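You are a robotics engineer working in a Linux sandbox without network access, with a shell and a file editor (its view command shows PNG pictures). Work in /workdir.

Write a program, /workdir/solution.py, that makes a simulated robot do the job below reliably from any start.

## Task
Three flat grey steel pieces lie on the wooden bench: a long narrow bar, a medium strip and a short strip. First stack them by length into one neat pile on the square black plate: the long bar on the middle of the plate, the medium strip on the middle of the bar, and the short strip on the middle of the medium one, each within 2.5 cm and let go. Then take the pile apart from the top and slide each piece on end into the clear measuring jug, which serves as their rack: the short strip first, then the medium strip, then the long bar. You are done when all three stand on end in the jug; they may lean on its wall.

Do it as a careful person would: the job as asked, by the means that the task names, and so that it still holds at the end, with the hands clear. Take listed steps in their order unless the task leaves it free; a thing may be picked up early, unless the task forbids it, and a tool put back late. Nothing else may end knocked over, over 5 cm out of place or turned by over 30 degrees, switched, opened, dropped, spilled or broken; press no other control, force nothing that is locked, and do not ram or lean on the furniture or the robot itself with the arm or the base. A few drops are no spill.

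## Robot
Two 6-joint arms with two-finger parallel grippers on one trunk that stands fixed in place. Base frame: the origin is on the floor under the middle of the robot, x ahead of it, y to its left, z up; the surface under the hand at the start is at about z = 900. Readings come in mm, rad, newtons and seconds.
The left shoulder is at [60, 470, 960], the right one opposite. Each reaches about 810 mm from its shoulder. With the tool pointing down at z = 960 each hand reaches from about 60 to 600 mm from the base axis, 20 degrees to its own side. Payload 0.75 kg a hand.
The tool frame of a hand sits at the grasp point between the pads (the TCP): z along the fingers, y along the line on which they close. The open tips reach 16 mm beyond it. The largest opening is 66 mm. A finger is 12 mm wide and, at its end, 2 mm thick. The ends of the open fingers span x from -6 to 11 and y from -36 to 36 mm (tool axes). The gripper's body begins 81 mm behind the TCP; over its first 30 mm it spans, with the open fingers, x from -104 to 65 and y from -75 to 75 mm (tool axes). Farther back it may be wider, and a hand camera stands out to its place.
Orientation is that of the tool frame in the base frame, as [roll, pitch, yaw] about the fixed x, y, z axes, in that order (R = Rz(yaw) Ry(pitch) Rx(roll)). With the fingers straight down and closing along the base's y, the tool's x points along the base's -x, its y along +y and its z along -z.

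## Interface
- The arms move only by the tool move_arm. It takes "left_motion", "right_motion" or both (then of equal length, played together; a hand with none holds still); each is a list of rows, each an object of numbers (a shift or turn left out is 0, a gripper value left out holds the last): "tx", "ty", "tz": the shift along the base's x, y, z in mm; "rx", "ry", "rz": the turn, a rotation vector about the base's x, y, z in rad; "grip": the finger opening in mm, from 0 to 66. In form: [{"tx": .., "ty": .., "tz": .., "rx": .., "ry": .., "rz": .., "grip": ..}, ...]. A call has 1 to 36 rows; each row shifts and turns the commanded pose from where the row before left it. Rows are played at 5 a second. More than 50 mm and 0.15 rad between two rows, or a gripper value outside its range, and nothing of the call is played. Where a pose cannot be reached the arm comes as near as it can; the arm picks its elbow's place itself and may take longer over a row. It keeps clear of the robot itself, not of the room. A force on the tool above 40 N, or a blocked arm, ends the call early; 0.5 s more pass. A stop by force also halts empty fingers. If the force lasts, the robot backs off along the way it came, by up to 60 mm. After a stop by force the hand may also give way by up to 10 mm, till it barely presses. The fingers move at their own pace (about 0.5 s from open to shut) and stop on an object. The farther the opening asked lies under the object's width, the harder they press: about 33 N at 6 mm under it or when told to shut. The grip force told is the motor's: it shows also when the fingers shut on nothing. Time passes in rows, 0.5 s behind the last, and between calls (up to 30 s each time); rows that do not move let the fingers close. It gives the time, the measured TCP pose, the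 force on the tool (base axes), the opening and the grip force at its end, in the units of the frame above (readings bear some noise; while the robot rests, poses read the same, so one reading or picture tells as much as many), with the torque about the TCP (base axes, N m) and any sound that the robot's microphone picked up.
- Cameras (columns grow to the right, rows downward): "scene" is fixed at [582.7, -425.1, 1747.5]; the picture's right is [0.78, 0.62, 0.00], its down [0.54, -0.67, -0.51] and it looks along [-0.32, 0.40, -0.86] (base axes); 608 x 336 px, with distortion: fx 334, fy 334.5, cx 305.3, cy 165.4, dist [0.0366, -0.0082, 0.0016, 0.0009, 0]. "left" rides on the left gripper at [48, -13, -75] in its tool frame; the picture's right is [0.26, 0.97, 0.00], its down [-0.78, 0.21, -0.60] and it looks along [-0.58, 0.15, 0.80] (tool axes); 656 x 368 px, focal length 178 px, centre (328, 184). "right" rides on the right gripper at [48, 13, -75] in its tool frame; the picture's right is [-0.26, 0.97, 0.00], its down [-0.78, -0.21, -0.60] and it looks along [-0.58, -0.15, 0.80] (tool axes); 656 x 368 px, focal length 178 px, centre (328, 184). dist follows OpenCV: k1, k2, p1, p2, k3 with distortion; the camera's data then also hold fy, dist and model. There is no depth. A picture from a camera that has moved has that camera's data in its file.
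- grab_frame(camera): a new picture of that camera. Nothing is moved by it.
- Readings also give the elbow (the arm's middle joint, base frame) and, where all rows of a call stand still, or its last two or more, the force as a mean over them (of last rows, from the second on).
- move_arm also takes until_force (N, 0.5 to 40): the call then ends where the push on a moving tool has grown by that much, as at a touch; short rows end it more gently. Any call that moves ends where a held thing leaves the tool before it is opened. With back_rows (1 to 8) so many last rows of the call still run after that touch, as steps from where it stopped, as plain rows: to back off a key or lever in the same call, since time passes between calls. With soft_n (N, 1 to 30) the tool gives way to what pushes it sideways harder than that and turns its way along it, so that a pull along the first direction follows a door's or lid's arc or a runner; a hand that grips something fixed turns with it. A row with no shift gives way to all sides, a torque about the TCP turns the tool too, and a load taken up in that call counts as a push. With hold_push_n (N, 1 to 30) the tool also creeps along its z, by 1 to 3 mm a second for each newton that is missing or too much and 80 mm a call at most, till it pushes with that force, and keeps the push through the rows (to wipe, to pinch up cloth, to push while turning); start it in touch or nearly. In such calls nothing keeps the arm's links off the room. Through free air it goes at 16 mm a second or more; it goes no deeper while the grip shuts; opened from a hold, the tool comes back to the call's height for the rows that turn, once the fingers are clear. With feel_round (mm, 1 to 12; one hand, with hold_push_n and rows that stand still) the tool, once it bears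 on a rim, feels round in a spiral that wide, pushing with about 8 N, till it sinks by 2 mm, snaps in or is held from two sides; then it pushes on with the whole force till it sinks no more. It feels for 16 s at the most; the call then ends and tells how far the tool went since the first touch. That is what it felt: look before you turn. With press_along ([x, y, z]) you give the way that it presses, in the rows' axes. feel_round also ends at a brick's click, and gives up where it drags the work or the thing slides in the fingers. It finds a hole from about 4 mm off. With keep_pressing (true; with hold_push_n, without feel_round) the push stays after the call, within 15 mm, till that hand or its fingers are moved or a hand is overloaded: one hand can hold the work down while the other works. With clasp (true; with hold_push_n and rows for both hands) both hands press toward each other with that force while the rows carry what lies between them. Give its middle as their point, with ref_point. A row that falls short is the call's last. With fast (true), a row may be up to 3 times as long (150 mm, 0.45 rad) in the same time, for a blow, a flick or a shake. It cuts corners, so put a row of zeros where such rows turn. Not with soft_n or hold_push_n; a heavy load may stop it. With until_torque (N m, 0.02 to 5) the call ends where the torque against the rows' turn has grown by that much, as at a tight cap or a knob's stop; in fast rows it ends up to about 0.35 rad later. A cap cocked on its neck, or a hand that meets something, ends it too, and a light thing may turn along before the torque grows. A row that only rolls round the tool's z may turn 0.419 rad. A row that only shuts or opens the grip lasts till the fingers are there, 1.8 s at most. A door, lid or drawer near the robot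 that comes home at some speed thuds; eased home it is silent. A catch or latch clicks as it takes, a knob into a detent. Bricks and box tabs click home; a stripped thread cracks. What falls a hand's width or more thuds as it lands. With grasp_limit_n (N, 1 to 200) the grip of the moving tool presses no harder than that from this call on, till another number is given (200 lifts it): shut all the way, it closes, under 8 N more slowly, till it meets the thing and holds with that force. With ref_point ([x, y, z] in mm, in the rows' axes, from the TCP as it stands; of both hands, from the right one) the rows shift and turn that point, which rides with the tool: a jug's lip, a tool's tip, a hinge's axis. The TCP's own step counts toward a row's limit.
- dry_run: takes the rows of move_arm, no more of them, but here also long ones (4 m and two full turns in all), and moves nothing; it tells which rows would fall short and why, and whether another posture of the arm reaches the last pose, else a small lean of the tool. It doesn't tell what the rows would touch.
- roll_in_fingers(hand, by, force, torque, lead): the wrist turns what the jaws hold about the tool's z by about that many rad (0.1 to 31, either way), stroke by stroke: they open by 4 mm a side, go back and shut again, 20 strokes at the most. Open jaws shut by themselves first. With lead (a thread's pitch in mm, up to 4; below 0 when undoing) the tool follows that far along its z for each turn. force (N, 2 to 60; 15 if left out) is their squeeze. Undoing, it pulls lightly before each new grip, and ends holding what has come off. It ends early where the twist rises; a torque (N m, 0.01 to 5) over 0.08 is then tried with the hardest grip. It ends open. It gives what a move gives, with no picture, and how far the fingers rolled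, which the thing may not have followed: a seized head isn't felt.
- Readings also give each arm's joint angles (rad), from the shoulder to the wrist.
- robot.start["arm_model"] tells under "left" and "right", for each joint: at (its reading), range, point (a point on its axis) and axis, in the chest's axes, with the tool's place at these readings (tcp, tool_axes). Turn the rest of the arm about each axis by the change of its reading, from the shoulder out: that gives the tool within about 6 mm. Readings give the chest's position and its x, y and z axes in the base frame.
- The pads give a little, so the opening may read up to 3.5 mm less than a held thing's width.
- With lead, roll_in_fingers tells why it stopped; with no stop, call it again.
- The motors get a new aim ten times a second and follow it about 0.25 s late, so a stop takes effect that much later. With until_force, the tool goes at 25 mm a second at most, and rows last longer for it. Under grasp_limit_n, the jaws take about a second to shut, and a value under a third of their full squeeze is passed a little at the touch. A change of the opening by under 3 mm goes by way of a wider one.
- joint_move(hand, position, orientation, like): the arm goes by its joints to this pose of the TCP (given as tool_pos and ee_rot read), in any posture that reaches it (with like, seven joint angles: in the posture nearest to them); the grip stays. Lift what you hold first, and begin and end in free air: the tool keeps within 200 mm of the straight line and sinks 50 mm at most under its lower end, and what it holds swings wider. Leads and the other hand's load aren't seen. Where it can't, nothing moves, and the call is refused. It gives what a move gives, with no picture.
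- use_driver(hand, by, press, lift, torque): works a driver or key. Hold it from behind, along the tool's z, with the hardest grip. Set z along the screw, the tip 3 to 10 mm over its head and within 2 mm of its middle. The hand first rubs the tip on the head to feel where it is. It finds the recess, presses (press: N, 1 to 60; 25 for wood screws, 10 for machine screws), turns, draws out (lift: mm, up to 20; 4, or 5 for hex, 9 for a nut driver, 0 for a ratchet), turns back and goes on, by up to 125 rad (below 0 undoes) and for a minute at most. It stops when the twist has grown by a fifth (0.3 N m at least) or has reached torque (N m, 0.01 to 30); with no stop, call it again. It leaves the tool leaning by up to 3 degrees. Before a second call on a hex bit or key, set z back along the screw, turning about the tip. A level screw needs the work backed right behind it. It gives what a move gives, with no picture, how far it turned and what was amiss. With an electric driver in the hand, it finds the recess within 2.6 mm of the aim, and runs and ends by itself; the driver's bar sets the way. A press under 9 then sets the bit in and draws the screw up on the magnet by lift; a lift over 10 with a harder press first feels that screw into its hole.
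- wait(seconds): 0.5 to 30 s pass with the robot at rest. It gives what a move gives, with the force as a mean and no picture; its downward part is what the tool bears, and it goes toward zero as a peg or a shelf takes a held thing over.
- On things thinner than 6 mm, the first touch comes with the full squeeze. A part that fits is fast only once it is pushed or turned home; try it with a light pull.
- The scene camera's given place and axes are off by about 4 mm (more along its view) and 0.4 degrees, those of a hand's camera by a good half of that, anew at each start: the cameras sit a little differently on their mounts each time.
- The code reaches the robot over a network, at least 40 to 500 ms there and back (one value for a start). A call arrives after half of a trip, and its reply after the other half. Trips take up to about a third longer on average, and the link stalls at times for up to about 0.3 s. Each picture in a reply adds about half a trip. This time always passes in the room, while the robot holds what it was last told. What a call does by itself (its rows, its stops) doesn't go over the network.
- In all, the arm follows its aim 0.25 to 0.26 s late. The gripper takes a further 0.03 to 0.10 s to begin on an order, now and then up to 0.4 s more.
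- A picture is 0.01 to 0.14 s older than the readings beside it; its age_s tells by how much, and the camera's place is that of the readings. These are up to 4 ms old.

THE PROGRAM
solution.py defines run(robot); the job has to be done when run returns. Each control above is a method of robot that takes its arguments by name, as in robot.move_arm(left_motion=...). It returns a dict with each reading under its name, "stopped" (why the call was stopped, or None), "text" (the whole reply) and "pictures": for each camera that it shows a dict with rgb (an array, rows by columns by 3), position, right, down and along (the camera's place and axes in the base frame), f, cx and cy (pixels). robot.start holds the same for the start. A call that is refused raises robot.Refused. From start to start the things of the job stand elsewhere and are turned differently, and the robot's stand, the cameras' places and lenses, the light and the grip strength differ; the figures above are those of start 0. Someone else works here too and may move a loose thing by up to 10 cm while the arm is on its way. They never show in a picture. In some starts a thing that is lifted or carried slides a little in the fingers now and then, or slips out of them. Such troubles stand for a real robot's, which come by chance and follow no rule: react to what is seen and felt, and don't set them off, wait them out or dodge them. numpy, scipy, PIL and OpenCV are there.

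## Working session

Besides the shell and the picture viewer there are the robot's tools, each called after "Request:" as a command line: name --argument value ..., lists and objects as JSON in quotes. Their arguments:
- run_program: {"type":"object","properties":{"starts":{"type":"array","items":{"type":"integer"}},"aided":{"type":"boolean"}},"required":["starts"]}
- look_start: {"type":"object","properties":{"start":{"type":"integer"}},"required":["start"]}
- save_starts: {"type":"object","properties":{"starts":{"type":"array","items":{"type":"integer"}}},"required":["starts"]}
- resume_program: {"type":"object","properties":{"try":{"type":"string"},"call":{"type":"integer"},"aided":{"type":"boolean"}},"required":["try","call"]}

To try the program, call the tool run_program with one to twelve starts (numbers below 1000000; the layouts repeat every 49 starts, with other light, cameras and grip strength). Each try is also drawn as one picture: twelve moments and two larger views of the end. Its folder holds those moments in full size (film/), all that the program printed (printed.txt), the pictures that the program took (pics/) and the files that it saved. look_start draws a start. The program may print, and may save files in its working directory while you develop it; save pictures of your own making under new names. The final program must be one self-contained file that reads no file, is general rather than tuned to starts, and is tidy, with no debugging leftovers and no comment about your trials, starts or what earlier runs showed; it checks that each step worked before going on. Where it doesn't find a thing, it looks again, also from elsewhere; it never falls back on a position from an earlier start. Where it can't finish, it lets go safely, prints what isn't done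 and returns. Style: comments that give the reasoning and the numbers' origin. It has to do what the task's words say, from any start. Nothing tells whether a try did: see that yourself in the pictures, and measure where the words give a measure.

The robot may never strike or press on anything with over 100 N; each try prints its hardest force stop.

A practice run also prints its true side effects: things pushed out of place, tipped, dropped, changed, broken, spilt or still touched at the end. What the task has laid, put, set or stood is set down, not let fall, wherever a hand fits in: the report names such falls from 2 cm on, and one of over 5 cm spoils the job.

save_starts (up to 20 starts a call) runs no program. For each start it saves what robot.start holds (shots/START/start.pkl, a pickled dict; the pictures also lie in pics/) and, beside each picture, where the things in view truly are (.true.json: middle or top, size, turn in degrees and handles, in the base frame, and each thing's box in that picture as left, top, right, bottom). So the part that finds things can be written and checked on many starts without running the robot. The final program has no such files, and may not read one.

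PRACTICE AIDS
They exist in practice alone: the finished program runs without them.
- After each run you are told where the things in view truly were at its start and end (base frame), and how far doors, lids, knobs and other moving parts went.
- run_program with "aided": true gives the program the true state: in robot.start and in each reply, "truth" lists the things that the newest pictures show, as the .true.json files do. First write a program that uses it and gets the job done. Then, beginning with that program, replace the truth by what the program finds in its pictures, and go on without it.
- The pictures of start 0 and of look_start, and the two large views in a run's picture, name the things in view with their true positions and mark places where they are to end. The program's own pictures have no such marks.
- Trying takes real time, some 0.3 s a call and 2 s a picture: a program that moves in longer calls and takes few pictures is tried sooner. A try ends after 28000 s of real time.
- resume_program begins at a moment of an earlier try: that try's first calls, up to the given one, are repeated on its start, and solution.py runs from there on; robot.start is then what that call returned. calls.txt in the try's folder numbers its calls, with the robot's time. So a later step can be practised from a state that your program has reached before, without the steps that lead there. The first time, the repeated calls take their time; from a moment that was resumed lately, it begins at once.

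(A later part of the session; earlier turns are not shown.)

Request:
run_program --starts '[565,560,590,552,574,542]' --aided true

```text
start 565: the program ran to its end; ended at 679 s after 482 calls; force stops 0; side effects: none; picture: runs/054_start565/film.png
truly, at the start (base frame, mm): sawn flat bar middle [478.0, -208.0, 905.0], turned -180.0 degrees; scaly cover plate middle [319.0, -73.0, 903.0], turned -4.0 degrees; long butt strip middle [379.0, -378.0, 904.0], turned -180.0 degrees; short butt strip middle [477.0, 230.0, 904.0], turned -180.0 degrees; water jug middle [490.0, 48.0, 972.0], turned -107.0 degrees
truly, at the end (base frame, mm): sawn flat bar middle [514.0, 51.0, 1006.0], turned 147.0 degrees; scaly cover plate middle [319.0, -73.0, 903.0], turned -4.0 degrees; long butt strip middle [500.0, 55.0, 969.0], turned 138.0 degrees; short butt strip middle [503.0, 52.0, 955.0], turned -43.0 degrees
truly, parts that move: vice jaw slides from 0 (shut) to 80 (open) mm: -0 at the start, -0 to -0 on the way, -0 at the end; vice screw bar turns from 0 (shut) to 200 (open) degrees: -0 at the start, -0 to -0 on the way, -0 at the end
[522] Trying again: the jug stands out of reach.
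[676] Done: the pile was built, and all three pieces stand in the jug.
END ('lon', 123, 910.0, 19) ('med', 123, 904.0, 4) ('sho', 125, 904.0, 9)
calls 482 looks 54 cpu 17

start 560: the program ran to its end; ended at 565 s after 383 calls; force stops 0; side effects: none; picture: runs/054_start560/film.png
truly, at the start (base frame, mm): sawn flat bar middle [475.0, -256.0, 905.0], turned 180.0 degrees; scaly cover plate middle [325.0, -127.0, 903.0], turned -142.0 degrees; long butt strip middle [476.0, -331.0, 904.0], turned 180.0 degrees; short butt strip middle [492.0, 282.0, 904.0], turned 180.0 degrees; water jug middle [534.0, 72.0, 972.0], turned -72.0 degrees
truly, at the end (base frame, mm): sawn flat bar middle [544.0, 80.0, 1007.0], turned 159.0 degrees; scaly cover plate middle [325.0, -127.0, 903.0], turned -142.0 degrees; long butt strip middle [529.0, 82.0, 969.0], turned 149.0 degrees; short butt strip middle [532.0, 81.0, 955.0], turned -31.0 degrees
truly, parts that move: vice jaw slides from 0 (shut) to 80 (open) mm: -0 at the start, -0 to -0 on the way, -0 at the end; vice screw bar turns from 0 (shut) to 200 (open) degrees: -0 at the start, -0 to -0 on the way, -0 at the end
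[562] Done: the pile was built, and all three pieces stand in the jug.
END ('lon', 123, 912.0, 20) ('med', 123, 904.0, 5) ('sho', 126, 904.0, 8)
calls 383 looks 39 cpu 13

start 590: the program ran to its end; ended at 608 s after 399 calls; force stops 0; side effects: none; picture: runs/054_start590/film.png
truly, at the start (base frame, mm): sawn flat bar middle [397.0, -174.0, 905.0], turned 180.0 degrees; scaly cover plate middle [432.0, -25.0, 903.0], turned -23.0 degrees; long butt strip middle [430.0, -238.0, 904.0], turned 180.0 degrees; short butt strip middle [369.0, 313.0, 904.0], turned 180.0 degrees; water jug middle [566.0, 159.0, 972.0], turned -179.0 degrees
truly, at the end (base frame, mm): sawn flat bar middle [595.0, 146.0, 1000.0], turned 138.0 degrees; scaly cover plate middle [432.0, -25.0, 903.0], turned -23.0 degrees; long butt strip middle [591.0, 154.0, 970.0], turned 138.0 degrees; short butt strip middle [601.0, 145.0, 961.0], turned -42.0 degrees
truly, parts that move: vice jaw slides from 0 (shut) to 80 (open) mm: -0 at the start, -0 to -0 on the way, -0 at the end; vice screw bar turns from 0 (shut) to 200 (open) degrees: -0 at the start, -0 to -0 on the way, -0 at the end
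[605] Done: the pile was built, and all three pieces stand in the jug.
END ('lon', 121, 904.0, 17) ('med', 121, 904.0, 9) ('sho', 113, 904.0, 22)
calls 399 looks 45 cpu 15

start 552: the program ran to its end; ended at 449 s after 377 calls; force stops 0; side effects: none; picture: runs/054_start552/film.png
truly, at the start (base frame, mm): sawn flat bar middle [496.0, -238.0, 905.0], turned -180.0 degrees; scaly cover plate middle [436.0, -73.0, 903.0], turned -138.0 degrees; long butt strip middle [379.0, -389.0, 904.0], turned -180.0 degrees; short butt strip middle [453.0, 253.0, 904.0], turned -180.0 degrees; jug top [451.0, 115.0, 904.0], turned 176.0 degrees; water jug middle [436.0, 116.0, 972.0], turned 176.0 degrees; right fitting bench drawer middle [498.0, -179.0, 778.0], slid to 0.0 (shut 0.0, open 415.0); sanding block middle [715.0, -400.0, 915.0], turned -180.0 degrees
truly, at the end (base frame, mm): sawn flat bar middle [467.0, 99.0, 1007.0], turned -43.0 degrees; scaly cover plate middle [436.0, -73.0, 903.0], turned -138.0 degrees; long butt strip middle [461.0, 114.0, 969.0], turned -32.0 degrees; short butt strip middle [461.0, 110.0, 954.0], turned -42.0 degrees; vice jaw middle [305.0, 770.0, 970.0], slid to -0.0 (shut 0.0, open 80.0); vice screw bar middle [230.0, 770.0, 946.0], turned to -0.0 degrees (shut 0.0, open 200.0)
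truly, parts that move: right fitting bench drawer slides from 0 (shut) to 415 (open) mm: 0 at the start, 0 to 0 on the way, 0 at the end; vice jaw slides from 0 (shut) to 80 (open) mm: -0 at the start, -0 to -0 on the way, -0 at the end; vice screw bar turns from 0 (shut) to 200 (open) degrees: -0 at the start, -0 to -0 on the way, -0 at the end; left fitting bench drawer slides from 0 (shut) to 415 (open) mm: 0 at the start, 0 to 0 on the way, 0 at the end
[447] Done: the pile was built, and all three pieces stand in the jug.
END ('lon', 125, 914.0, 21) ('med', 125, 904.0, 9) ('sho', 128, 904.0, 10)
calls 377 looks 42 cpu 17

start 574: the program ran to its end; ended at 504 s after 446 calls; force stops 0; side effects: none; picture: runs/054_start574/film.png
truly, at the start (base frame, mm): sawn flat bar middle [393.0, -145.0, 905.0], turned 180.0 degrees; scaly cover plate middle [468.0, -28.0, 903.0], turned -13.0 degrees; long butt strip middle [553.0, -258.0, 904.0], turned 180.0 degrees; short butt strip middle [476.0, 374.0, 904.0], turned 180.0 degrees; water jug middle [505.0, 237.0, 972.0], turned 12.0 degrees; left fitting bench drawer middle [499.0, 329.0, 778.0], slid to 0.0 (shut 0.0, open 415.0)
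truly, at the end (base frame, mm): sawn flat bar middle [500.0, 220.0, 1001.0], turned 157.0 degrees; scaly cover plate middle [468.0, -28.0, 903.0], turned -13.0 degrees; long butt strip middle [493.0, 225.0, 971.0], turned 159.0 degrees; short butt strip middle [497.0, 223.0, 957.0], turned -21.0 degrees; vice jaw middle [305.0, 620.0, 970.0], slid to -0.0 (shut 0.0, open 80.0); vice screw bar middle [230.0, 620.0, 946.0], turned to -0.0 degrees (shut 0.0, open 200.0); water jug middle [501.0, 230.0, 972.0], turned 11.0 degrees
truly, parts that move: left fitting bench drawer slides from 0 (shut) to 415 (open) mm: 0 at the start, 0 to 0 on the way, 0 at the end; vice jaw slides from 0 (shut) to 80 (open) mm: -0 at the start, -0 to -0 on the way, -0 at the end; vice screw bar turns from 0 (shut) to 200 (open) degrees: -0 at the start, -0 to -0 on the way, -0 at the end; right fitting bench drawer slides from 0 (shut) to 415 (open) mm: 0 at the start, 0 to 0 on the way, 0 at the end
[98] Trying again: the medium strip does not lie as it did.
[131] Trying again: the medium strip has slipped out of the fingers.
[503] Done: the pile was built, and all three pieces stand in the jug.
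END ('lon', 121, 904.0, 15) ('med', 121, 904.0, 6) ('sho', 123, 904.0, 11)
calls 446 looks 51 cpu 21

start 542: the program ran to its end; ended at 569 s after 460 calls; force stops 1, the hardest at 40 N; side effects: none; picture: runs/054_start542/film.png
truly, at the start (base frame, mm): sawn flat bar middle [497.0, -128.0, 905.0], turned -180.0 degrees; scaly cover plate middle [395.0, -1.0, 903.0], turned -74.0 degrees; long butt strip middle [371.0, -184.0, 904.0], turned -180.0 degrees; short butt strip middle [428.0, 444.0, 904.0], turned -180.0 degrees; water jug middle [388.0, 226.0, 972.0], turned 32.0 degrees
truly, at the end (base frame, mm): sawn flat bar middle [389.0, 211.0, 1001.0], turned 141.0 degrees; scaly cover plate middle [395.0, -1.0, 903.0], turned -74.0 degrees; long butt strip middle [383.0, 215.0, 971.0], turned 141.0 degrees; short butt strip middle [385.0, 213.0, 957.0], turned -39.0 degrees; vice jaw middle [255.0, 770.0, 970.0], slid to -0.0 (shut 0.0, open 80.0); vice screw bar middle [180.0, 770.0, 946.0], turned to -0.0 degrees (shut 0.0, open 200.0); water jug middle [388.0, 228.0, 972.0], turned 34.0 degrees
truly, parts that move: vice jaw slides from 0 (shut) to 80 (open) mm: -0 at the start, -0 to -0 on the way, -0 at the end; vice screw bar turns from 0 (shut) to 200 (open) degrees: -0 at the start, -0 to -0 on the way, -0 at the end
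[119] Trying again: the medium strip has slipped out of the fingers.
[427] Trying again: the long bar has slipped out of the fingers.
[567] Done: the pile was built, and all three pieces stand in the jug.
END ('lon', 121, 904.0, 15) ('med', 121, 904.0, 8) ('sho', 123, 904.0, 11)
calls 460 looks 54 cpu 21
```

```bash
cd /workdir && grep -n "out of reach" -B14 runs/054_start565/log.txt | cut -c1-220 | tail -40; diff bak/c14d/p4.py src/p4.py; ls bak/c14d; cat mk.sh
```

```text
122-[317   454]   grip (0, 15.0) -> 30.1
123-[317   454] stand_up  left 1.08
124-[323   461]   gauge#37 ok tilt 60 swing 45->38.2 ahead 55->55.8 above -3.8 true hang 21 err [-1.3 -0.9  1.9]
125-[326   466]   travel left [ 327.  -90. 1103.] yt[-98.  84.] off [-0.6 -0.5 -0.1] room 42 el 67 held err [-4.  -1.1  6. ] tilt 69 z [932.0, 1141.0]
126-[327   466]   gauge#38 ok tilt 84 swing 69->63.6 ahead 56->53.9 above -5.8 true hang 19 err [-2.3 -0.4  7.8]
127-[328   469]   grip (0,) -> 29.8 held err [-3.3  0.1  7.6] tilt 71 z [929.0, 1141.0]
128-[328   469] slide_in  left -0.76
129-[331   476]   travel left [ 481.   62. 1249.] yt[-43.  64.] off [-1.3  0.4  0.7] room 22 el 44 held err [ 1.8 -4.6  9.7] tilt 94 z [1066.0, 1286.0]
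130-[332   476]   look#39 scene cam [ 0.1 -0.  -0.3] conf jug,pla  seen jug pla[-1.7 -2.4 -0.7] jug[-3.5 -5.8 -0. ] H2 0.1s
131-[333   476]   gauge#40 ok tilt 63 swing 64->68.2 ahead 54->58.1 above -6.4 true hang -4 err [-0.8 -0.3  6.5]
132-[359   507]   lower -> 10.5 off [-1.9  2.4 10.4] el 60 held err [ 14.1 -15.6  -1.8] tilt 117 z [925.0, 1125.0]
133-[360   507]   gauge#41 ok tilt 60 swing 68->87.2 ahead 58->54.3 above -7.4 true hang -27 err [ 2.9 -4.1 10.2]
134-[364   514]   lower -> 22.1 off [-6.   6.4 24. ] el 68 held err [-6.2  4.  15.5] tilt 106 z [926.0, 1140.0]
135-[368   522]   grip (0,) -> 29.7 held err [-4.9  3.6 13.3] tilt 102 z [1071.0, 1289.0]
136:[368   522] PRINT Trying again: the jug stands out of reach.
672c672
<             try:  # if the piece before has skidded, it takes some 20 N to wedge this foot in at the wall
---
>             try:  # it takes up to 20 N to get a foot down past the piece before it
673a674,679
>                 shows = hand.gauge(hand.picture())
>                 if self.racked and hand.held.swing - held.swing > 18 * DEG:
>                     # That piece had skidded, and has led the foot to the near wall. From a nearer hand it wedges in.
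>                     nearer = -25 * heading(yaw)
>                     hand.slide(nearer + 15 * UP, 5.0)
>                     touch = hand.lower(lambda height: shifted(way(height), nearer), held.foot, 22.0, 10.0)
675c681
<                 if not hand.gauge(hand.picture()) and misses < 3:
---
>                 if not shows and misses < 3:
devhook.py
final.py
final_053.py
p1.py
p2.py
p3.py
p4.py
scen.py
#!/bin/sh
cd /workdir; cat src/p1.py src/p2.py src/p3.py src/p4.py > final.py
if [ "$1" = final ]; then cp final.py solution.py; else cat final.py src/devhook.py > solution.py; fi
python -c "import solution" && wc -l solution.py
```

```bash
cd /workdir && sed -n 630,730p src/p4.py; sed -n 136,175p runs/054_start565/log.txt | cut -c1-200
```

```text
        planner = self.planner
        name = next((name for name in reversed(PIECES) if name not in self.racked), None)
        if name is None:
            return True
        if self.uncover(self.world.lying_on(name)):
            return False
        if not self.racked or planner.best_swing(self.racking[0], name, self.racking[1])[0] > LIMIT:
            self.racking = self.choose_racking()
        (side, yaw), offset = self.racking, planner.end_offset(name)
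        if not self.relay(name, lambda spots: planner.grips(side, name, spots, BENCH, offset)[1].min((-2, -1)),
                          planner.picks(side, name, offset)[1].min()):
            self.pick(side, name, offset)
            self.stand_up(self.hands[side], planner.best_swing(side, name, yaw)[1])
            self.slide_in(self.hands[side], yaw)
            self.check_rack(side, name)
        return False

    def slide_in(self, hand, yaw):
        """Stand the hanging piece on the jug's floor and let go of it."""
        world, planner, name = self.world, self.planner, hand.held.name
        world.jug_content = max(world.jug_content, JUG_RIM)
        views, seen, misses, self.at_jug = [], set(), 0, name
        for _ in range(8):
            cost, entry_lean, foot, lean = planner.slide_in(hand.side, hand.held, yaw)
            if cost > 2 * LIMIT:
                raise Stuck("the jug stands out of reach")

            def way(height):  # after a miss the foot keeps more to the middle
                return planner.in_jug(held, yaw, JUG_FLOOR + height, entry_lean, min(foot, 20 - misses % 3 * 15), lean)

            held, place = hand.held, world.place(JUG)
            hand.travel(way(ENTRY))
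            seen |= self.overview([JUG])
            if not seen:  # from here the hand's camera cannot see the jug
                seen = self.inspect(hand.side, place, [JUG], views)
                continue
            if length((world.place(JUG) - place)[:2]) > 8:
                continue
            hand.gauge(hand.picture())
            held = hand.held
            hand.settle(way(ENTRY), 3.0)
            way_out = way(np.linspace(-22.0, ENTRY, 100))
            try:  # it takes up to 20 N to get a foot down past the piece before it
                touch = hand.lower(way, held.foot, 22.0, 10.0 if self.racked else 3.5)
                shows = hand.gauge(hand.picture())
                if self.racked and hand.held.swing - held.swing > 18 * DEG:
                    # That piece had skidded, and has led the foot to the near wall. From a nearer hand it wedges in.
                    nearer = -25 * heading(yaw)
                    hand.slide(nearer + 15 * UP, 5.0)
                    touch = hand.lower(lambda height: shifted(way(height), nearer), held.foot, 22.0, 10.0)
                # A foot that catches on the rim turns the piece in the fingers. Held loosely, it turns back.
                if not shows and misses < 3:
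                    hand.grip(0, LOOSE[name])
                elif touch is not None and touch < 22 + 6 * misses:
                    self.racked.append(name)
                    hand.held = None
                    # Within the rim the fingers have room to open by 3 mm a side.
                    hand.grip(SIZE[name][1] + (20 if name == BAR else 6))
                    return
            finally:
                first = np.argmin(length((way_out - hand.pose)[:, :3, 3]))
                hand.follow(way_out[first:100 if hand.held else 75], 12.0)  # empty fingers are clear sooner
            hand.grip(0)
            misses += 1
        raise Stuck(f"the {name} does not go into the jug")

    def check_rack(self, side, name):
        """See that the jug still stands, and that the piece has not come to lie beside it."""
        world, place = self.world, self.world.place(JUG)
        world.jug_content = max(world.jug_content, JUG_FLOOR + SIZE[name][0])
        world.lose(name, place)
        world.doubt([JUG])
        self.hands[side].grip(OPEN)
        self.use(None)
        stands = self.overview([JUG]) or self.inspect(side, place, [JUG], [])
        # The piece was let go on the floor of the jug, unless that had been moved away just before.
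        if not stands or length((world.place(JUG) - place)[:2]) > 25:
            self.use(None)
            if self.overview([name]):  # the scene camera is too far off to be believed alone
                world.lose(name, world.place(name))
                if self.inspect(side, world.place(name), [name], []):
                    self.racked.remove(name)
                    raise Stuck(f"the {name} lies beside the jug")
        if not stands:
            raise Stuck("the jug does not stand as it did")

    # -- when something goes wrong

    def free_hands(self):
        """Get the hands clear of what they are at, and lay down what they hold."""
        for hand in self.hands.values():
            if not hand.held and hand.width > hand.asked_width + 4:  # the fingers have shut on something else
                hand.grip(hand.width + 8)
            if hand.held and not hand.held.hangs and hand.excess > 0:
                self.sink(hand)
            if self.planner.floor_room(hand.pose, hand.held) < 20:
                hand.back_off()
            if hand.held:
                hand.look()
                self.lay_down(hand, self.planner.free_spots(hand.held.name, hand.pose[:3, 3]))
            hand.grip(OPEN)
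[368   522] PRINT Trying again: the jug stands out of reach.
[368   522] free_hands 
[369   522]   gauge#42 ok tilt 68 swing 87->79.8 ahead 54->50.3 above -6.8 true hang -12 err [ 2.  -1.9 14.4]
[369   522]   look#43 left cam [ 0.5 -0.5  0.8] conf   seen  pla[-1.7 -2.4 -0.7] jug[-3.5 -5.8 -0. ] H2 0.0s
[369   522] lay_down  left 
[372   530]   travel left [ 421.  141. 1093.] yt[30. 95.] off [-0.4  2.4 -1.2] room 33 el 74 held err [-4.8 -2.4 16.1] tilt 75 z [914.0, 1129.0]
[378   536]   lower -> 15.2 off [ 0.8 -0.1 14.9] el 75 held err [-4.9 -2.6 16. ] tilt 75 z [900.0, 1115.0]
[379   538]   grip (0, 15.0) -> 29.6 held err [-5.8 -2.9 15. ] tilt 75 z [900.0, 1115.0]
[393   555]   lower -> 3.2 off [0.1 0.8 3.2] el 71 held err [-92.5 -53.4 -13.3] tilt 0 z [900.0, 910.0]
[393   555] let_go  left
[394   556]   grip (46,) -> 45.4
[397   561]   grip (66.0,) -> 65.8
[398   561]   look#44 left cam [-1.  -0.2  0.7] conf f,lon,pla  seen lon pla[-2.6 -3.1 -0.7] jug[-4.5 -6.4 -0. ] lon[-2.7 -1.2 -0.3] H2 0.1s
[399   563]   grip (66.0,) -> 65.8
[400   564]   grip (66.0,) -> 65.7
[400   564] take_stock 
[403   572]   travel left [ 300.  560. 1180.] yt[21. 11.] off [ 0.6 -1.1  1.4] room 454 el 76
[404   572]   look#45 scene cam [ 0.   0.  -0.4] conf jug,lon,pla  seen jug,lon,pla pla[-2.6 -3.1 -0.7] jug[-4.7 -6.6 -0. ] lon[-1.5 -2.  -0.1] H2 0.1s
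[404   572] pick  left long bar -55.00
[407   580]   travel left [321.  83. 962.] yt[30. 10.] off [ 0.8 -0.1  0.7] room 35 el 65
[408   580]   look#46 left cam [ 0.7 -0.3 -0.8] conf f,lon,pla  seen lon pla[-2.7 -3.  -0.7] jug[-4.7 -6.6 -0. ] lon[-1.9 -1.5 -0.3] H2 0.1s
[409   582]   grip (np.float64(46.0),) -> 45.8
[418   592]   lower -> 0.9 off [ 0.2 -0.7  0.9] el 71
[419   592]   look#47 left cam [ 0.1 -0.2  0.2] conf lon  seen lon pla[-2.7 -3.  -0.7] jug[-4.7 -6.6 -0. ] lon[-1.9 -1.6 -0.2] H2 0.1s
[420   595]   grip (0, 15.0) -> 30.1
[420   595] stand_up  left 1.08
[425   602]   gauge#48 ok tilt 77 swing 62->54.9 ahead 55->55.0 above -4.7 true hang 22 err [-3.  -1.   4.3]
[426   604]   travel left [ 390.  124. 1097.] yt[30. 84.] off [ 0.6 -0.2  0.5] room 40 el 69 held err [-1.8 -1.1  5.9] tilt 69 z [928.0, 1137.0]
[427   604]   gauge#49 ok tilt 84 swing 69->62.3 ahead 55->54.8 above -5.8 true hang 21 err [-3.3 -1.4  5.8]
[428   606]   grip (0,) -> 29.8 held err [-3.1 -2.2  5.4] tilt 69 z [927.0, 1136.0]
[428   606] slide_in  left -0.76
[431   613]   travel left [ 457.   82. 1247.] yt[-43.  72.] off [ 0.2 -0.8  1.1] room 21 el 65 held err [-1.2 -1.7  4.4] tilt 81 z [1070.0, 1289.0]
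[432   613]   look#50 scene cam [ 0.1 -0.  -0.2] conf jug  seen jug pla[-2.7 -3.  -0.6] jug[-4.8 -6.6 -0. ] H2 0.0s
[433   613]   gauge#51 ok tilt 72 swing 62->63.9 ahead 55->53.8 above -5.1 true hang 9 err [-0.9 -0.8  6. ]
[464   649]   lower -> -0.8 off [-0.4  1.4  0.1] el 57 held err [ 13.8 -17.1  -1.1] tilt 117 z [914.0, 1114.0]
[465   649]   gauge#52 ok tilt 55 swing 64->82.8 ahead 54->50.4 above -7.1 true hang -27 err [ 2.7 -6.1  9.8]
[471   658]   lower -> 11.4 off [-4.5  3.3 12.3] el 65 held err [-7.3  2.5 15.3] tilt 107 z [914.0, 1128.0]
[472   661]   grip (50,) -> 49.6
[475   666] check_rack  left long bar
[476   669]   grip (66.0,) -> 65.8
```

```bash
cd /workdir && for r in runs/054_*; do echo $r; awk '/slide_in/{f=1;n=0} f&&/lower ->/{print "   ",$0} /stand_up|pick /{f=0}' $r/log.txt | cut -c1-170; grep END $r/log.txt | cut -c1-250; done
```

```text
runs/054_start542
    [238   292]   lower -> -1.6 off [-0.4  0.9 -0.9] el 80 held err [ 0.9 -2.8 -1.1] tilt 102 z [904.0, 1023.0]
    [311   378]   lower -> 16.9 off [-4.5  3.2 18.2] el 99 held err [ 16.6 -13.8  11.4] tilt 114 z [914.0, 1055.0]
    [439   544]   lower -> -18.0 off [ -4.8   2.7 -14.7] el 67 held err [ 13.7 -12.   -6.6] tilt 116 z [904.0, 1106.0]
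    [449   554]   lower -> -6.6 off [-2.6  1.9 -5.4] el 71 held err [-6.8  4.2  8.1] tilt 108 z [904.0, 1117.0]
runs/054_start552
    [206   252]   lower -> -0.7 off [-2.1  1.  -0.2] el 32 held err [-9.3  5.3 -1.3] tilt 99 z [904.0, 1024.0]
    [278   334]   lower -> -0.4 off [-1.   2.2  1. ] el 60 held err [ 5.7 -8.  -5.7] tilt 117 z [916.0, 1053.0]
    [285   341]   lower -> 10.3 off [-2.7  2.4 11.2] el 67 held err [-15.3   9.8   5.7] tilt 105 z [916.0, 1064.0]
    [365   432]   lower -> -3.2 off [-3.9  2.8 -1.1] el 50 held err [ 4.4 -8.4 -4.1] tilt 116 z [915.0, 1117.0]
runs/054_start560
    [212   318]   lower -> 11.0 off [-2.2  1.2 11.6] el 50 held err [ 4.9 -7.9 10.5] tilt 101 z [904.0, 1024.0]
    [288   426]   lower -> -2.1 off [-2.9 -0.  -2.2] el 58 held err [ 24.4 -18.2  -6. ] tilt 123 z [916.0, 1047.0]
    [296   437]   lower -> 8.1 off [-3.  -0.1  9.2] el 65 held err [-1.3 -4.9 11.6] tilt 111 z [916.0, 1059.0]
    [366   537]   lower -> -1.0 off [-1.5 -1.2 -0.5] el 43 held err [ 24.3 -18.7  -0.6] tilt 120 z [915.0, 1111.0]
    [372   545]   lower -> 13.8 off [-7.5  1.4 15.5] el 53 held err [-1.3 -6.1 19. ] tilt 109 z [917.0, 1129.0]
runs/054_start565
    [202   292]   lower -> -1.1 off [-0.3  0.8 -1.2] el 33 held err [-0.9 -2.6 -1.4] tilt 102 z [904.0, 1023.0]
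    [278   396]   lower -> -0.6 off [ 0.7  0.7 -0.5] el 62 held err [ 16.  -18.8  -2.4] tilt 124 z [915.0, 1045.0]
    [284   404]   lower -> 12.7 off [-3.6  3.4 13.7] el 70 held err [-8.4  3.9 10. ] tilt 110 z [916.0, 1060.0]
    [359   507]   lower -> 10.5 off [-1.9  2.4 10.4] el 60 held err [ 14.1 -15.6  -1.8] tilt 117 z [925.0, 1125.0]
    [364   514]   lower -> 22.1 off [-6.   6.4 24. ] el 68 held err [-6.2  4.  15.5] tilt 106 z [926.0, 1140.0]
    [378   536]   lower -> 15.2 off [ 0.8 -0.1 14.9] el 75 held err [-4.9 -2.6 16. ] tilt 75 z [900.0, 1115.0]
    [393   555]   lower -> 3.2 off [0.1 0.8 3.2] el 71 held err [-92.5 -53.4 -13.3] tilt 0 z [900.0, 910.0]
    [464   649]   lower -> -0.8 off [-0.4  1.4  0.1] el 57 held err [ 13.8 -17.1  -1.1] tilt 117 z [914.0, 1114.0]
    [471   658]   lower -> 11.4 off [-4.5  3.3 12.3] el 65 held err [-7.3  2.5 15.3] tilt 107 z [914.0, 1128.0]
runs/054_start574
    [262   307]   lower -> -0.7 off [-1.5  0.7 -0.1] el 55 held err [-5.   5.8 -1.4] tilt 100 z [904.0, 1024.0]
    [335   384]   lower -> -1.4 off [-1.7  1.5 -4.7] el 79 held err [10.9 -3.9 -7.4] tilt 123 z [916.0, 1047.0]
    [343   392]   lower -> 6.9 off [-2.5  1.5  8.4] el 84 held err [-12.9   9.3   9.6] tilt 110 z [917.0, 1060.0]
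    [425   480]   lower -> -16.2 off [ -3.2   1.9 -14.3] el 53 held err [10.9 -6.4 -5.2] tilt 118 z [904.0, 1104.0]
    [435   489]   lower -> -6.5 off [-0.9 -0.7 -5.9] el 59 held err [-21.1  11.3   7.6] tilt 110 z [904.0, 1115.0]
runs/054_start590
    [210   329]   lower -> 8.1 off [-1.3  0.7  8.6] el 51 held err [-5.8  6.1  7.3] tilt 93 z [904.0, 1024.0]
    [264   414]   lower -> 120.4 off [-35.1  31.6 124.2] el 55 held err [0.4 0.1 0.6] tilt 86 z [1027.0, 1177.0]
    [299   456]   lower -> -3.0 off [-2.1  0.8 -2.3] el 48 held err [ 5.4 -3.9 -1.9] tilt 107 z [905.0, 1051.0]
    [380   577]   lower -> -8.6 off [-0.9  0.8 -7.9] el 62 held err [ 15.5 -13.6   0.9] tilt 118 z [904.0, 1104.0]
    [388   588]   lower -> 1.9 off [0.  1.  2.9] el 68 held err [-7.9  8.  25.5] tilt 109 z [904.0, 1116.0]
```

```bash
cd /workdir && for r in runs/054_* runs/053_*; do echo $r; grep -h END $r/printed.txt $r/log.txt | cut -c1-250; done; ls bak; ls runs | sed 's/_.*//' | uniq -c | tail -8
```

```text
runs/054_start542
END ('lon', 121, 904.0, 15) ('med', 121, 904.0, 8) ('sho', 123, 904.0, 11)
runs/054_start552
END ('lon', 125, 914.0, 21) ('med', 125, 904.0, 9) ('sho', 128, 904.0, 10)
runs/054_start560
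END ('lon', 123, 912.0, 20) ('med', 123, 904.0, 5) ('sho', 126, 904.0, 8)
runs/054_start565
END ('lon', 123, 910.0, 19) ('med', 123, 904.0, 4) ('sho', 125, 904.0, 9)
runs/054_start574
END ('lon', 121, 904.0, 15) ('med', 121, 904.0, 6) ('sho', 123, 904.0, 11)
runs/054_start590
END ('lon', 121, 904.0, 17) ('med', 121, 904.0, 9) ('sho', 113, 904.0, 22)
runs/053_start504
runs/053_start507
runs/053_start508
runs/053_start511
runs/053_start516
runs/053_start522
runs/053_start526
runs/053_start527
runs/053_start531
runs/053_start541
runs/053_start551
runs/053_start580
c10
c11a
c11b
c12a
c12b
c13a
c13b
c13c
c14a
c14b
c14c
c14d
c4
c5
c6
c7
c8
c9
old_solution.py
src_ctx2
      4 047
      8 048
      8 049
     12 050
      8 051
     12 052
     12 053
      6 054grep: runs/053_start504/log.txt: No such file or directory
grep: runs/053_start507/log.txt: No such file or directory
grep: runs/053_start508/log.txt: No such file or directory
grep: runs/053_start511/log.txt: No such file or directory
grep: runs/053_start516/log.txt: No such file or directory
grep: runs/053_start522/log.txt: No such file or directory
grep: runs/053_start526/log.txt: No such file or directory
grep: runs/053_start527/log.txt: No such file or directory
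grep: runs/053_start531/log.txt: No such file or directory
grep: runs/053_start541/log.txt: No such file or directory
grep: runs/053_start551/log.txt: No such file or directory
grep: runs/053_start580/log.txt: No such file or directory
```

```bash
cd /workdir && ./mk.sh final && mkdir -p bak/c15a && cp src/*.py final.py bak/c15a/ && awk 'length>120' solution.py | wc -l && sed -n 1,420p solution.py
```

```text
2353 solution.py
0
"""Stack three steel pieces on the plate, then stand them on end in the jug.

Units are mm and rad in the robot's base frame; a pose is a 4 x 4 matrix.

The arms' readings are off by millimetres and degrees, so every picture is used twice: the edges
of the things correct both their places and a model of those errors (class World). All motion is
planned in true poses and turned into readings at the last moment (class Hand).

The pieces are too flat to be gripped from the side and too heavy to be held level by one end.
So each is pinched near one end, that end is raised, and the piece swivels between the fingertips
under its own weight until it hangs; then it is clamped and lowered to the jug's floor.
"""
import contextlib

import cv2
import numpy as np
from scipy.optimize import least_squares
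from scipy.spatial.transform import Rotation

DEG = np.pi / 180
UP = np.array([0.0, 0.0, 1.0])
BENCH = 900.0
FRONT = 300.0  # the bench's near edge lies at this x or before it, by how the robot stands
# The part of the bench that is searched (x from, x to, y from, y to): all that the arms can reach.
AREA = (230.0, 740.0, -560.0, 600.0)

BAR, MEDIUM, SHORT, PLATE, JUG = "long bar", "medium strip", "short strip", "plate", "jug"
PIECES = (BAR, MEDIUM, SHORT)
THINGS = PIECES + (PLATE, JUG)
# Length, width and thickness.
SIZE = {BAR: (220, 30, 10), MEDIUM: (150, 50, 8), SHORT: (120, 50, 8), PLATE: (140, 140, 6)}
WEIGHT = {name: np.prod(SIZE[name]) * 77e-6 for name in PIECES}  # in N, as steel
# The moment about a shoulder (N m) up to which it lifts: that of the rated payload, half a metre out.
# Beyond it the shoulder still holds and lowers, since then its friction helps.
LIFTS = 13.6
# The jug is a cone; its handle and its spout stand out on opposite sides.
JUG_FLOOR, JUG_RIM, WATER_LEVEL = 904.0, 1045.0, 968.5
FOOT_RADIUS, RIM_RADIUS, WALL, HANDLE_REACH, SPOUT_REACH = 50.5, 60.0, 2.5, 101.0, 72.0
# The middle line of the handle: radius, height and half its width.
HANDLE = np.array([[68, 1035, 12], [77, 1035, 12], [86, 1032, 11], [93, 1025, 10], [96, 1012, 9], [96, 998, 8],
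                   [96, 984, 8], [96, 970, 7], [95, 956, 6], [95, 942, 5]], float)
BEARINGS = np.arange(72) * 5 * DEG

OPEN = 66.0
# Cross-sections of a finger: tool z, x from and to, and from and to outward of the pad's plane.
FINGER = np.array([[16, -2, 8, 0, 2], [-20, -12, 16, 1, 17], [-42, -14, 22, 3, 23],
                   [-55, -17, 28, 5, 26], [-70, -17, 24, 5, 26], [-100, -30, 21, 5, 26]], float)
# The outline of an open fingertip as its own camera sees it: tool x, outward of the pad, tool z.
FINGERTIP = np.array([[15.4, 17.2, -20], [8, 2, 16.2], [8, 0, 16.2], [-1.8, 0, 16.2], [-14.3, 3.3, -20]])


class Stuck(Exception):
    """A step cannot be done as things stand; the text says why."""


# ---------------------------------------------------------------------------------- geometry

def turn(axis, angle):
    """Rotation matrices about axis 0, 1 or 2, for any array of angles."""
    angle = np.asarray(angle, float)
    i, j = (axis + 1) % 3, (axis + 2) % 3
    R = np.zeros(angle.shape + (3, 3))
    R[..., axis, axis] = 1
    R[..., i, i] = R[..., j, j] = np.cos(angle)
    R[..., j, i] = np.sin(angle)
    R[..., i, j] = -R[..., j, i]
    return R


def pose(R, p):
    p = np.asarray(p, float)
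    T = np.zeros(np.broadcast_shapes(R.shape[:-2], p.shape[:-1]) + (4, 4))
    T[..., :3, :3], T[..., :3, 3], T[..., 3, 3] = R, p, 1
    return T


def carry(T, points):
    """Points (k, 3) given in the frames T (..., 4, 4), as (..., k, 3) in the outer frame."""
    return points @ np.swapaxes(T[..., :3, :3], -1, -2) + T[..., None, :3, 3]


def nudged(T, twist):
    """T shifted by twist[:3] and turned about its own origin by twist[3:], in the outer axes."""
    R = cv2.Rodrigues(np.array(twist[3:], float))[0]
    return pose(R @ T[..., :3, :3], T[..., :3, 3] + twist[:3])


def twist_between(start, goal):
    return np.r_[(goal - start)[:3, 3], Rotation.from_matrix(goal[:3, :3] @ start[:3, :3].T).as_rotvec()]


def apart(a, b):
    """How far poses lie from each other; a turn counts as the way of a 200 mm lever."""
    change = a - b
    return np.maximum(length(change[..., :3, 3]), 200 * np.sqrt((change[..., :3, :3] ** 2).sum((-2, -1)) / 2))


def strides(T):
    return apart(T[..., 1:, :, :], T[..., :-1, :, :])


def shifted(T, shift):
    return pose(T[..., :3, :3], T[..., :3, 3] + shift)


def heading(yaw):
    yaw = np.asarray(yaw, float)
    return np.stack([np.cos(yaw), np.sin(yaw), 0 * yaw], -1)


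def wrap(angle, period=2 * np.pi):
    return (angle + period / 2) % period - period / 2


def length(vectors):
    return np.sqrt((np.asarray(vectors) ** 2).sum(-1))


def grid(*axes):
    """All combinations of the values given, as one flat array for each axis."""
    return [a.ravel() for a in np.meshgrid(*[np.asarray(a, float) for a in axes], indexing="ij")]


def block(x, y, z, counts=(2, 2, 2)):
    """Points that fill a box given by its three ranges."""
    return np.stack(grid(*[np.linspace(*r, n) for r, n in zip((x, y, z), counts)]), -1)


def body(name, counts=(2, 2, 2), grown=0.0):
    """Points of a flat thing in its own frame, which lies in its middle with x along it."""
    return block(*[(-s / 2 - grown, s / 2 + grown) for s in SIZE[name]], counts)


def hand_pose(point, yaw, tilt, anchor=(0.0, 0.0, 0.0)):
    """The tool pose that has the tool point `anchor` at `point`.

    The fingers close level and across the heading `yaw`; they point down and, by `tilt`, ahead.
    """
    R = turn(2, yaw) @ turn(1, -np.asarray(tilt)) @ np.diag([-1.0, 1.0, -1.0])
    return pose(R, point - (R @ np.asarray(anchor, float)[..., None])[..., 0])


def yaw_and_tilt(T):
    return np.arctan2(-T[..., 0, 1], T[..., 1, 1]), np.arctan2(-T[..., 2, 0], -T[..., 2, 2])


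def finger_sections(opening, side):
    """The corners of one finger's cross-sections, in the tool frame."""
    return np.array([[[x, side * (opening / 2 + y), z] for x in (x0, x1) for y in (y0, y1)]
                     for z, x0, x1, y0, y1 in FINGER])


def tip_height(T):
    """The height of the fingertips' lowest corner."""
    return carry(T, FINGERTIP[2:4])[..., 2].min(-1)


class Arm:
    """The kinematics of an arm: waist, rise of the upper arm, elbow, roll, wrist bend, spin."""

    TOOL_ON_LINK = np.array([[0.0, 0, 1], [0, 1, 0], [-1, 0, 0]])

    def __init__(self, side, start):
        model = start["arm_model"][side]
        points = np.array(model["point"], float)
        self.side = side
        self.shoulder = points[1] + start["chest position"]
        self.upper, self.fore = length(points[3] - points[1]), length(points[5] - points[3])
        self.hand = length(np.array(model["tcp"]) - points[5])
        self.mount = np.linalg.inv(self.reading(start)) @ camera_pose(start["pictures"][side])

    def reading(self, reply):
        R = Rotation.from_euler("xyz", reply[self.side + "_ee_rot"]).as_matrix()
        return pose(R, reply[self.side + "_tool_pos"])

    def bearing(self, point):
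        return np.arctan2(point[..., 1] - self.shoulder[1], point[..., 0] - self.shoulder[0])

    def wrist(self, T):
        return T[..., :3, 3] - self.hand * T[..., :3, 2]

    def elbow(self, q):
        return self.shoulder + self.upper * (turn(2, q[..., 0]) @ turn(1, -q[..., 1]))[..., 0]

    def burden(self, T, load):
        """The moment about the shoulder in N m, with the arm's 2.6 kg lumped at elbow, wrist and tool."""
        q = self.joints(T)
        moment = sum(weight * (point - self.shoulder) for weight, point in (
            (10.6, self.elbow(q)), (10.6, self.wrist(T)), (4.5 + np.asarray(load)[..., None], T[..., :3, 3])))
        return (moment * heading(q[..., 0])).sum(-1) / 1000

    def joints(self, T):
        """Joint angles for tool poses; a wrist out of reach gives a straight elbow."""
        to_wrist = self.wrist(T) - self.shoulder
        span, a, b = length(to_wrist), self.upper, self.fore
        waist = np.arctan2(to_wrist[..., 1], to_wrist[..., 0])
        rise = (np.arcsin(to_wrist[..., 2] / span)
                + np.arccos(np.clip((a * a + span ** 2 - b * b) / (2 * a * span), -1, 1)))
        elbow = np.arccos(np.clip((span ** 2 - a * a - b * b) / (2 * a * b), -1, 1))
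        M = turn(1, rise - elbow) @ turn(2, -waist) @ T[..., :3, :3] @ self.TOOL_ON_LINK.T
        return np.stack([waist, rise, elbow, np.arctan2(M[..., 1, 0], -M[..., 2, 0]),
                         np.arccos(np.clip(M[..., 0, 0], -1, 1)),
                         np.arctan2(M[..., 0, 1], M[..., 0, 2])], -1)

    def tool(self, q):
        fore = turn(2, q[..., 0]) @ turn(1, q[..., 2] - q[..., 1])
        link = fore @ turn(0, q[..., 3]) @ turn(1, q[..., 4]) @ turn(0, q[..., 5])
        return pose(link @ self.TOOL_ON_LINK,
                    self.elbow(q) + self.fore * fore[..., 0] + self.hand * link[..., 0])


def camera_pose(data):
    left, _, right = np.linalg.svd(np.array([data["right"], data["down"], data["along"]], float).T)
    return pose(left @ right, data["position"])


class Held:
    """A piece between the fingertips, which leaves it three freedoms in the pads' plane.

    `swing` is the angle from the fingers' direction to the piece's far end, toward the camera's
    side; `ahead` and `above` place the piece's middle from the fingertips, along it and across it.
    """

    TIPS = np.array([5.0, 0.0, 13.0])

    def __init__(self, name, swing, ahead, above):
        self.name, self.swing, self.ahead, self.above = name, swing, ahead, above
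        along = np.stack([np.sin(swing), 0 * swing, np.cos(swing)], -1)
        normal = np.stack([-np.cos(swing), 0 * swing, np.sin(swing)], -1)
        axes = np.stack([along, np.cross(normal, along), normal], -1)
        self.frame = pose(axes, self.TIPS + along * np.asarray(ahead)[..., None]
                          + normal * np.asarray(above)[..., None])

    @classmethod
    def between(cls, name, tool, piece):
        """The hold of fingers at the pose `tool` on a piece at the pose `piece`."""
        relative = np.linalg.inv(tool) @ piece
        along = relative[:3, 0] * np.sign(relative[1, 1])
        offset = relative[:3, 3] - cls.TIPS
        return cls(name, np.arctan2(along[0], along[2]), offset @ along, offset @ relative[:3, 2])

    def swung(self, swing):
        return Held(self.name, swing, self.ahead, self.above)

    @property
    def hangs(self):
        return self.ahead > 20 and self.swing > -40 * DEG

    @property
    def foot(self):
        """The middle of the far end, in the tool frame."""
        return self.frame[:3, 3] + self.frame[:3, 0] * SIZE[self.name][0] / 2


# ------------------------------------------------------------------------------------ seeing

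# Scores of a search that are enough to confirm a thing where it was expected, to take it to be
# near there, and to take it to be anywhere. A thing in plain view scores 0.8 or more.
LIKELY, SURE, PLAIN = 0.45, 0.7, 0.78
WORKTOP = block((310, 694), (-450, 450), (BENCH, BENCH), (49, 113, 1))  # points all over the bench's middle


def sample(image, pixels):
    """The image's values at pixels (..., 2), interpolated."""
    flat = np.asarray(pixels, np.float32).reshape(-1, 2)
    padded = np.zeros((-(-max(len(flat), 1) // 1024) * 1024, 2), np.float32)  # OpenCV wants short rows
    padded[:len(flat)] = flat
    values = cv2.remap(image, padded.reshape(-1, 1024, 2), None, cv2.INTER_LINEAR,
                       borderMode=cv2.BORDER_REPLICATE)
    return values.reshape(len(padded), -1)[:len(flat)].reshape(pixels.shape[:-1] + image.shape[2:])


def tint(rgb):
    return np.log((rgb[..., 0] + 4) / (rgb[..., 2] + 4))


def shade(rgb):
    return np.log(rgb.mean(-1) + 10)


class Picture:
    """One picture, with the hand's pose, opening and load if a hand's camera took it."""

    def __init__(self, source, data, opening=OPEN, held=None):
        self.source, self.opening, self.held = source, opening, held
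        self.told = camera_pose(data)
        self.focal = np.array([data["f"], data.get("fy", data["f"])], float)
        self.centre = np.array([data["cx"], data["cy"]], float)
        self.distortion = data.get("dist")
        self.rgb = cv2.GaussianBlur(np.asarray(data["rgb"], np.float32), (0, 0), 0.6)
        self.wood = 0.0

    def pixels(self, camera, points):
        local = (points - camera[:3, 3]) @ camera[:3, :3]
        # Points behind the camera or far to its side land well outside the picture.
        xy = local[..., :2] / np.maximum(local[..., 2:], 0.02 * length(local)[..., None])
        if self.distortion is not None:
            k1, k2, p1, p2, k3 = self.distortion
            x, y = xy[..., 0], xy[..., 1]
            r2 = np.minimum(x * x + y * y, 1.5)
            gain = 1 + r2 * (k1 + r2 * (k2 + r2 * k3))
            xy = np.stack([x * gain + 2 * p1 * x * y + p2 * (r2 + 2 * x * x),
                           y * gain + 2 * p2 * x * y + p1 * (r2 + 2 * y * y)], -1)
        return xy * self.focal + self.centre

    def blind(self, camera, shapes, margin):
        """1 on the picture's border and within `margin` pixels of the convex shapes, else 0."""
        mask = np.zeros(self.rgb.shape[:2], np.uint8)
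        for points in shapes:
            if ((points - camera[:3, 3]) @ camera[:3, 2]).max() > 0:
                cv2.fillConvexPoly(mask, cv2.convexHull(self.pixels(camera, points).astype(np.int32)), 1)
        mask = cv2.dilate(mask, np.ones((2 * margin + 1,) * 2, np.uint8))
        mask[:2] = mask[-2:] = mask[:, :2] = mask[:, -2:] = 1
        return mask.astype(np.float32)

    def foreground(self):
        """Convex shapes of the fingers and their load, in the tool frame."""
        fingers = [finger_sections(self.opening, side) for side in (-1, 1)]
        shapes = [np.concatenate(pair) for sections in fingers for pair in zip(sections, sections[1:])]
        return shapes + ([carry(self.held.frame, body(self.held.name, (12, 2, 2), 2.0))] if self.held else [])

    def grey(self, rgb):
        """0 for wood, 1 for steel, water and the plate.

        Steel may look anything from dark to white, but its tint stays 0.35 to 0.7 under the wood's,
        whatever the light's colour.
        """
        return np.clip((self.wood - tint(rgb) - 0.14) / 0.2, 0, 1)

    def grey_edge(self, inner, outer):
        """1 where something grey ends, either on wood or on another shade of grey."""
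        a, b = self.grey(inner), self.grey(outer)
        return a - b + a * b * 0.8 * np.clip(np.abs(shade(outer) - shade(inner)) / 0.25, 0, 1)

    @staticmethod
    def water_edge(inner, outer):
        """Glass greys the wood a little and water more, so any rise of the tint counts."""
        return np.clip((tint(outer) - tint(inner)) / 0.15, -1, 1)

    @staticmethod
    def black_edge(inner, outer):
        return np.clip((shade(outer) - shade(inner)) / 0.8, 0, 1) * (inner.mean(-1) < 70)

    @staticmethod
    def any_edge(inner, outer):
        return np.clip(np.hypot(shade(outer) - shade(inner), tint(outer) - tint(inner)) / 0.3, 0, 1)

    def snap(self, pixels, normals, reach, contrast, blind):
        """Find short edges near where they are expected, along their normals.

        `pixels` (n, k, 2) lie along each edge. Returns each edge's offset in pixels, its contrast,
        and whether it is in view.
        """
        offsets = np.arange(-reach - 4, reach + 4.01, 0.5)
        probes = pixels[:, None] + offsets[:, None, None] * normals[:, None, None]
        profile = sample(self.rgb, probes).mean(2)
        hidden = sample(blind, probes).max(2) > 0.2
        rows, near = np.arange(len(pixels))[:, None], slice(8, -8)
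        # First by the kind of edge, 1.5 px to either side; of equal ones the nearest wins.
        strength = np.where(hidden[:, 4:-12] | hidden[:, 12:-4], 0,
                            contrast(profile[:, 5:-11], profile[:, 11:-5]))
        smooth = cv2.blur(strength.astype(np.float32), (3, 1))
        best = 8 + np.argmax(smooth - 0.2 * np.abs(offsets[near]) / reach, 1)[:, None]
        # Then to a part of a pixel, where the colour changes fastest from the one side's to the other's.
        mix = np.stack([profile.mean(-1), 2 * (profile[..., 0] - profile[..., 2])], -1)
        change = mix[rows, best + 5] - mix[rows, best - 5]
        around = best + np.arange(-3, 4)
        slope = ((mix[rows, around + 1] - mix[rows, around - 1]) * change).sum(-1)
        weight = np.maximum(slope - 0.5 * slope.max(1, keepdims=True), 0) + 1e-9
        return ((weight * offsets[around]).sum(1) / weight.sum(1), strength[rows, best - 8][:, 0],
                ~hidden[:, len(offsets) // 2 - 5:len(offsets) // 2 + 6].any(1))


class Outline:
    """Short stretches of a thing's edges, in the thing's own frame."""

    def __init__(self, name, lines, contrast, step):
        """`lines` holds each edge's two ends and a direction out of the thing."""
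        self.name, self.contrast = name, contrast
        points, outward, edge = [], [], []
        for index, (a, b, out) in enumerate(lines):
            count = max(1, round(length(b - a) / step))
            shares = np.linspace(0, 1, 4 * count + 4)[2:-2].reshape(count, 4, 1)
            points.append(a + shares * (b - a))
            outward += [out] * count
            edge += [index] * count
        self.points, self.outward, self.edge = np.concatenate(points), np.array(outward), np.array(edge)

    def seen(self, picture, camera, frame):
        """The stretches' pixels and their outward normals in the picture."""
        points = carry(frame, self.points)
        pixels = picture.pixels(camera, points)
        along = pixels[:, -1] - pixels[:, 0]
        normals = along[:, ::-1] * [-1, 1] / (length(along)[:, None] + 1e-9)
        out = picture.pixels(camera, points[:, 0] + self.outward @ frame[:3, :3].T) - pixels[:, 0]
        return pixels, normals * np.sign((out * normals).sum(1))[:, None]


def rectangle(name, heights):
    """The four edges of a flat thing, far end first, at the given heights in its frame."""
    half = np.array(SIZE[name]) / 2
    lines = []
    for out, z in zip(heading(np.arange(4) * np.pi / 2), heights):
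        middle, across = out * half + UP * z, np.cross(UP, out) * half
        lines.append((middle - across, middle + across, out))
    return lines


def around(place, reach):
    return place[0] - reach, place[0] + reach, place[1] - reach, place[1] + reach


def remoteness(points):
    """What a find loses at the bench's edges and back, where a tin or goggles can score up to 0.9."""
    x, y = points[..., 0], np.abs(points[..., 1])
    return np.maximum(np.interp(x, [250, 290, 665, 705], [0.15, 0, 0, 0.3]), np.interp(y, [500, 540], [0, 0.15]))


def jug_radius(z):
    return FOOT_RADIUS + (RIM_RADIUS - FOOT_RADIUS) * (z - BENCH) / (JUG_RIM - BENCH)
```

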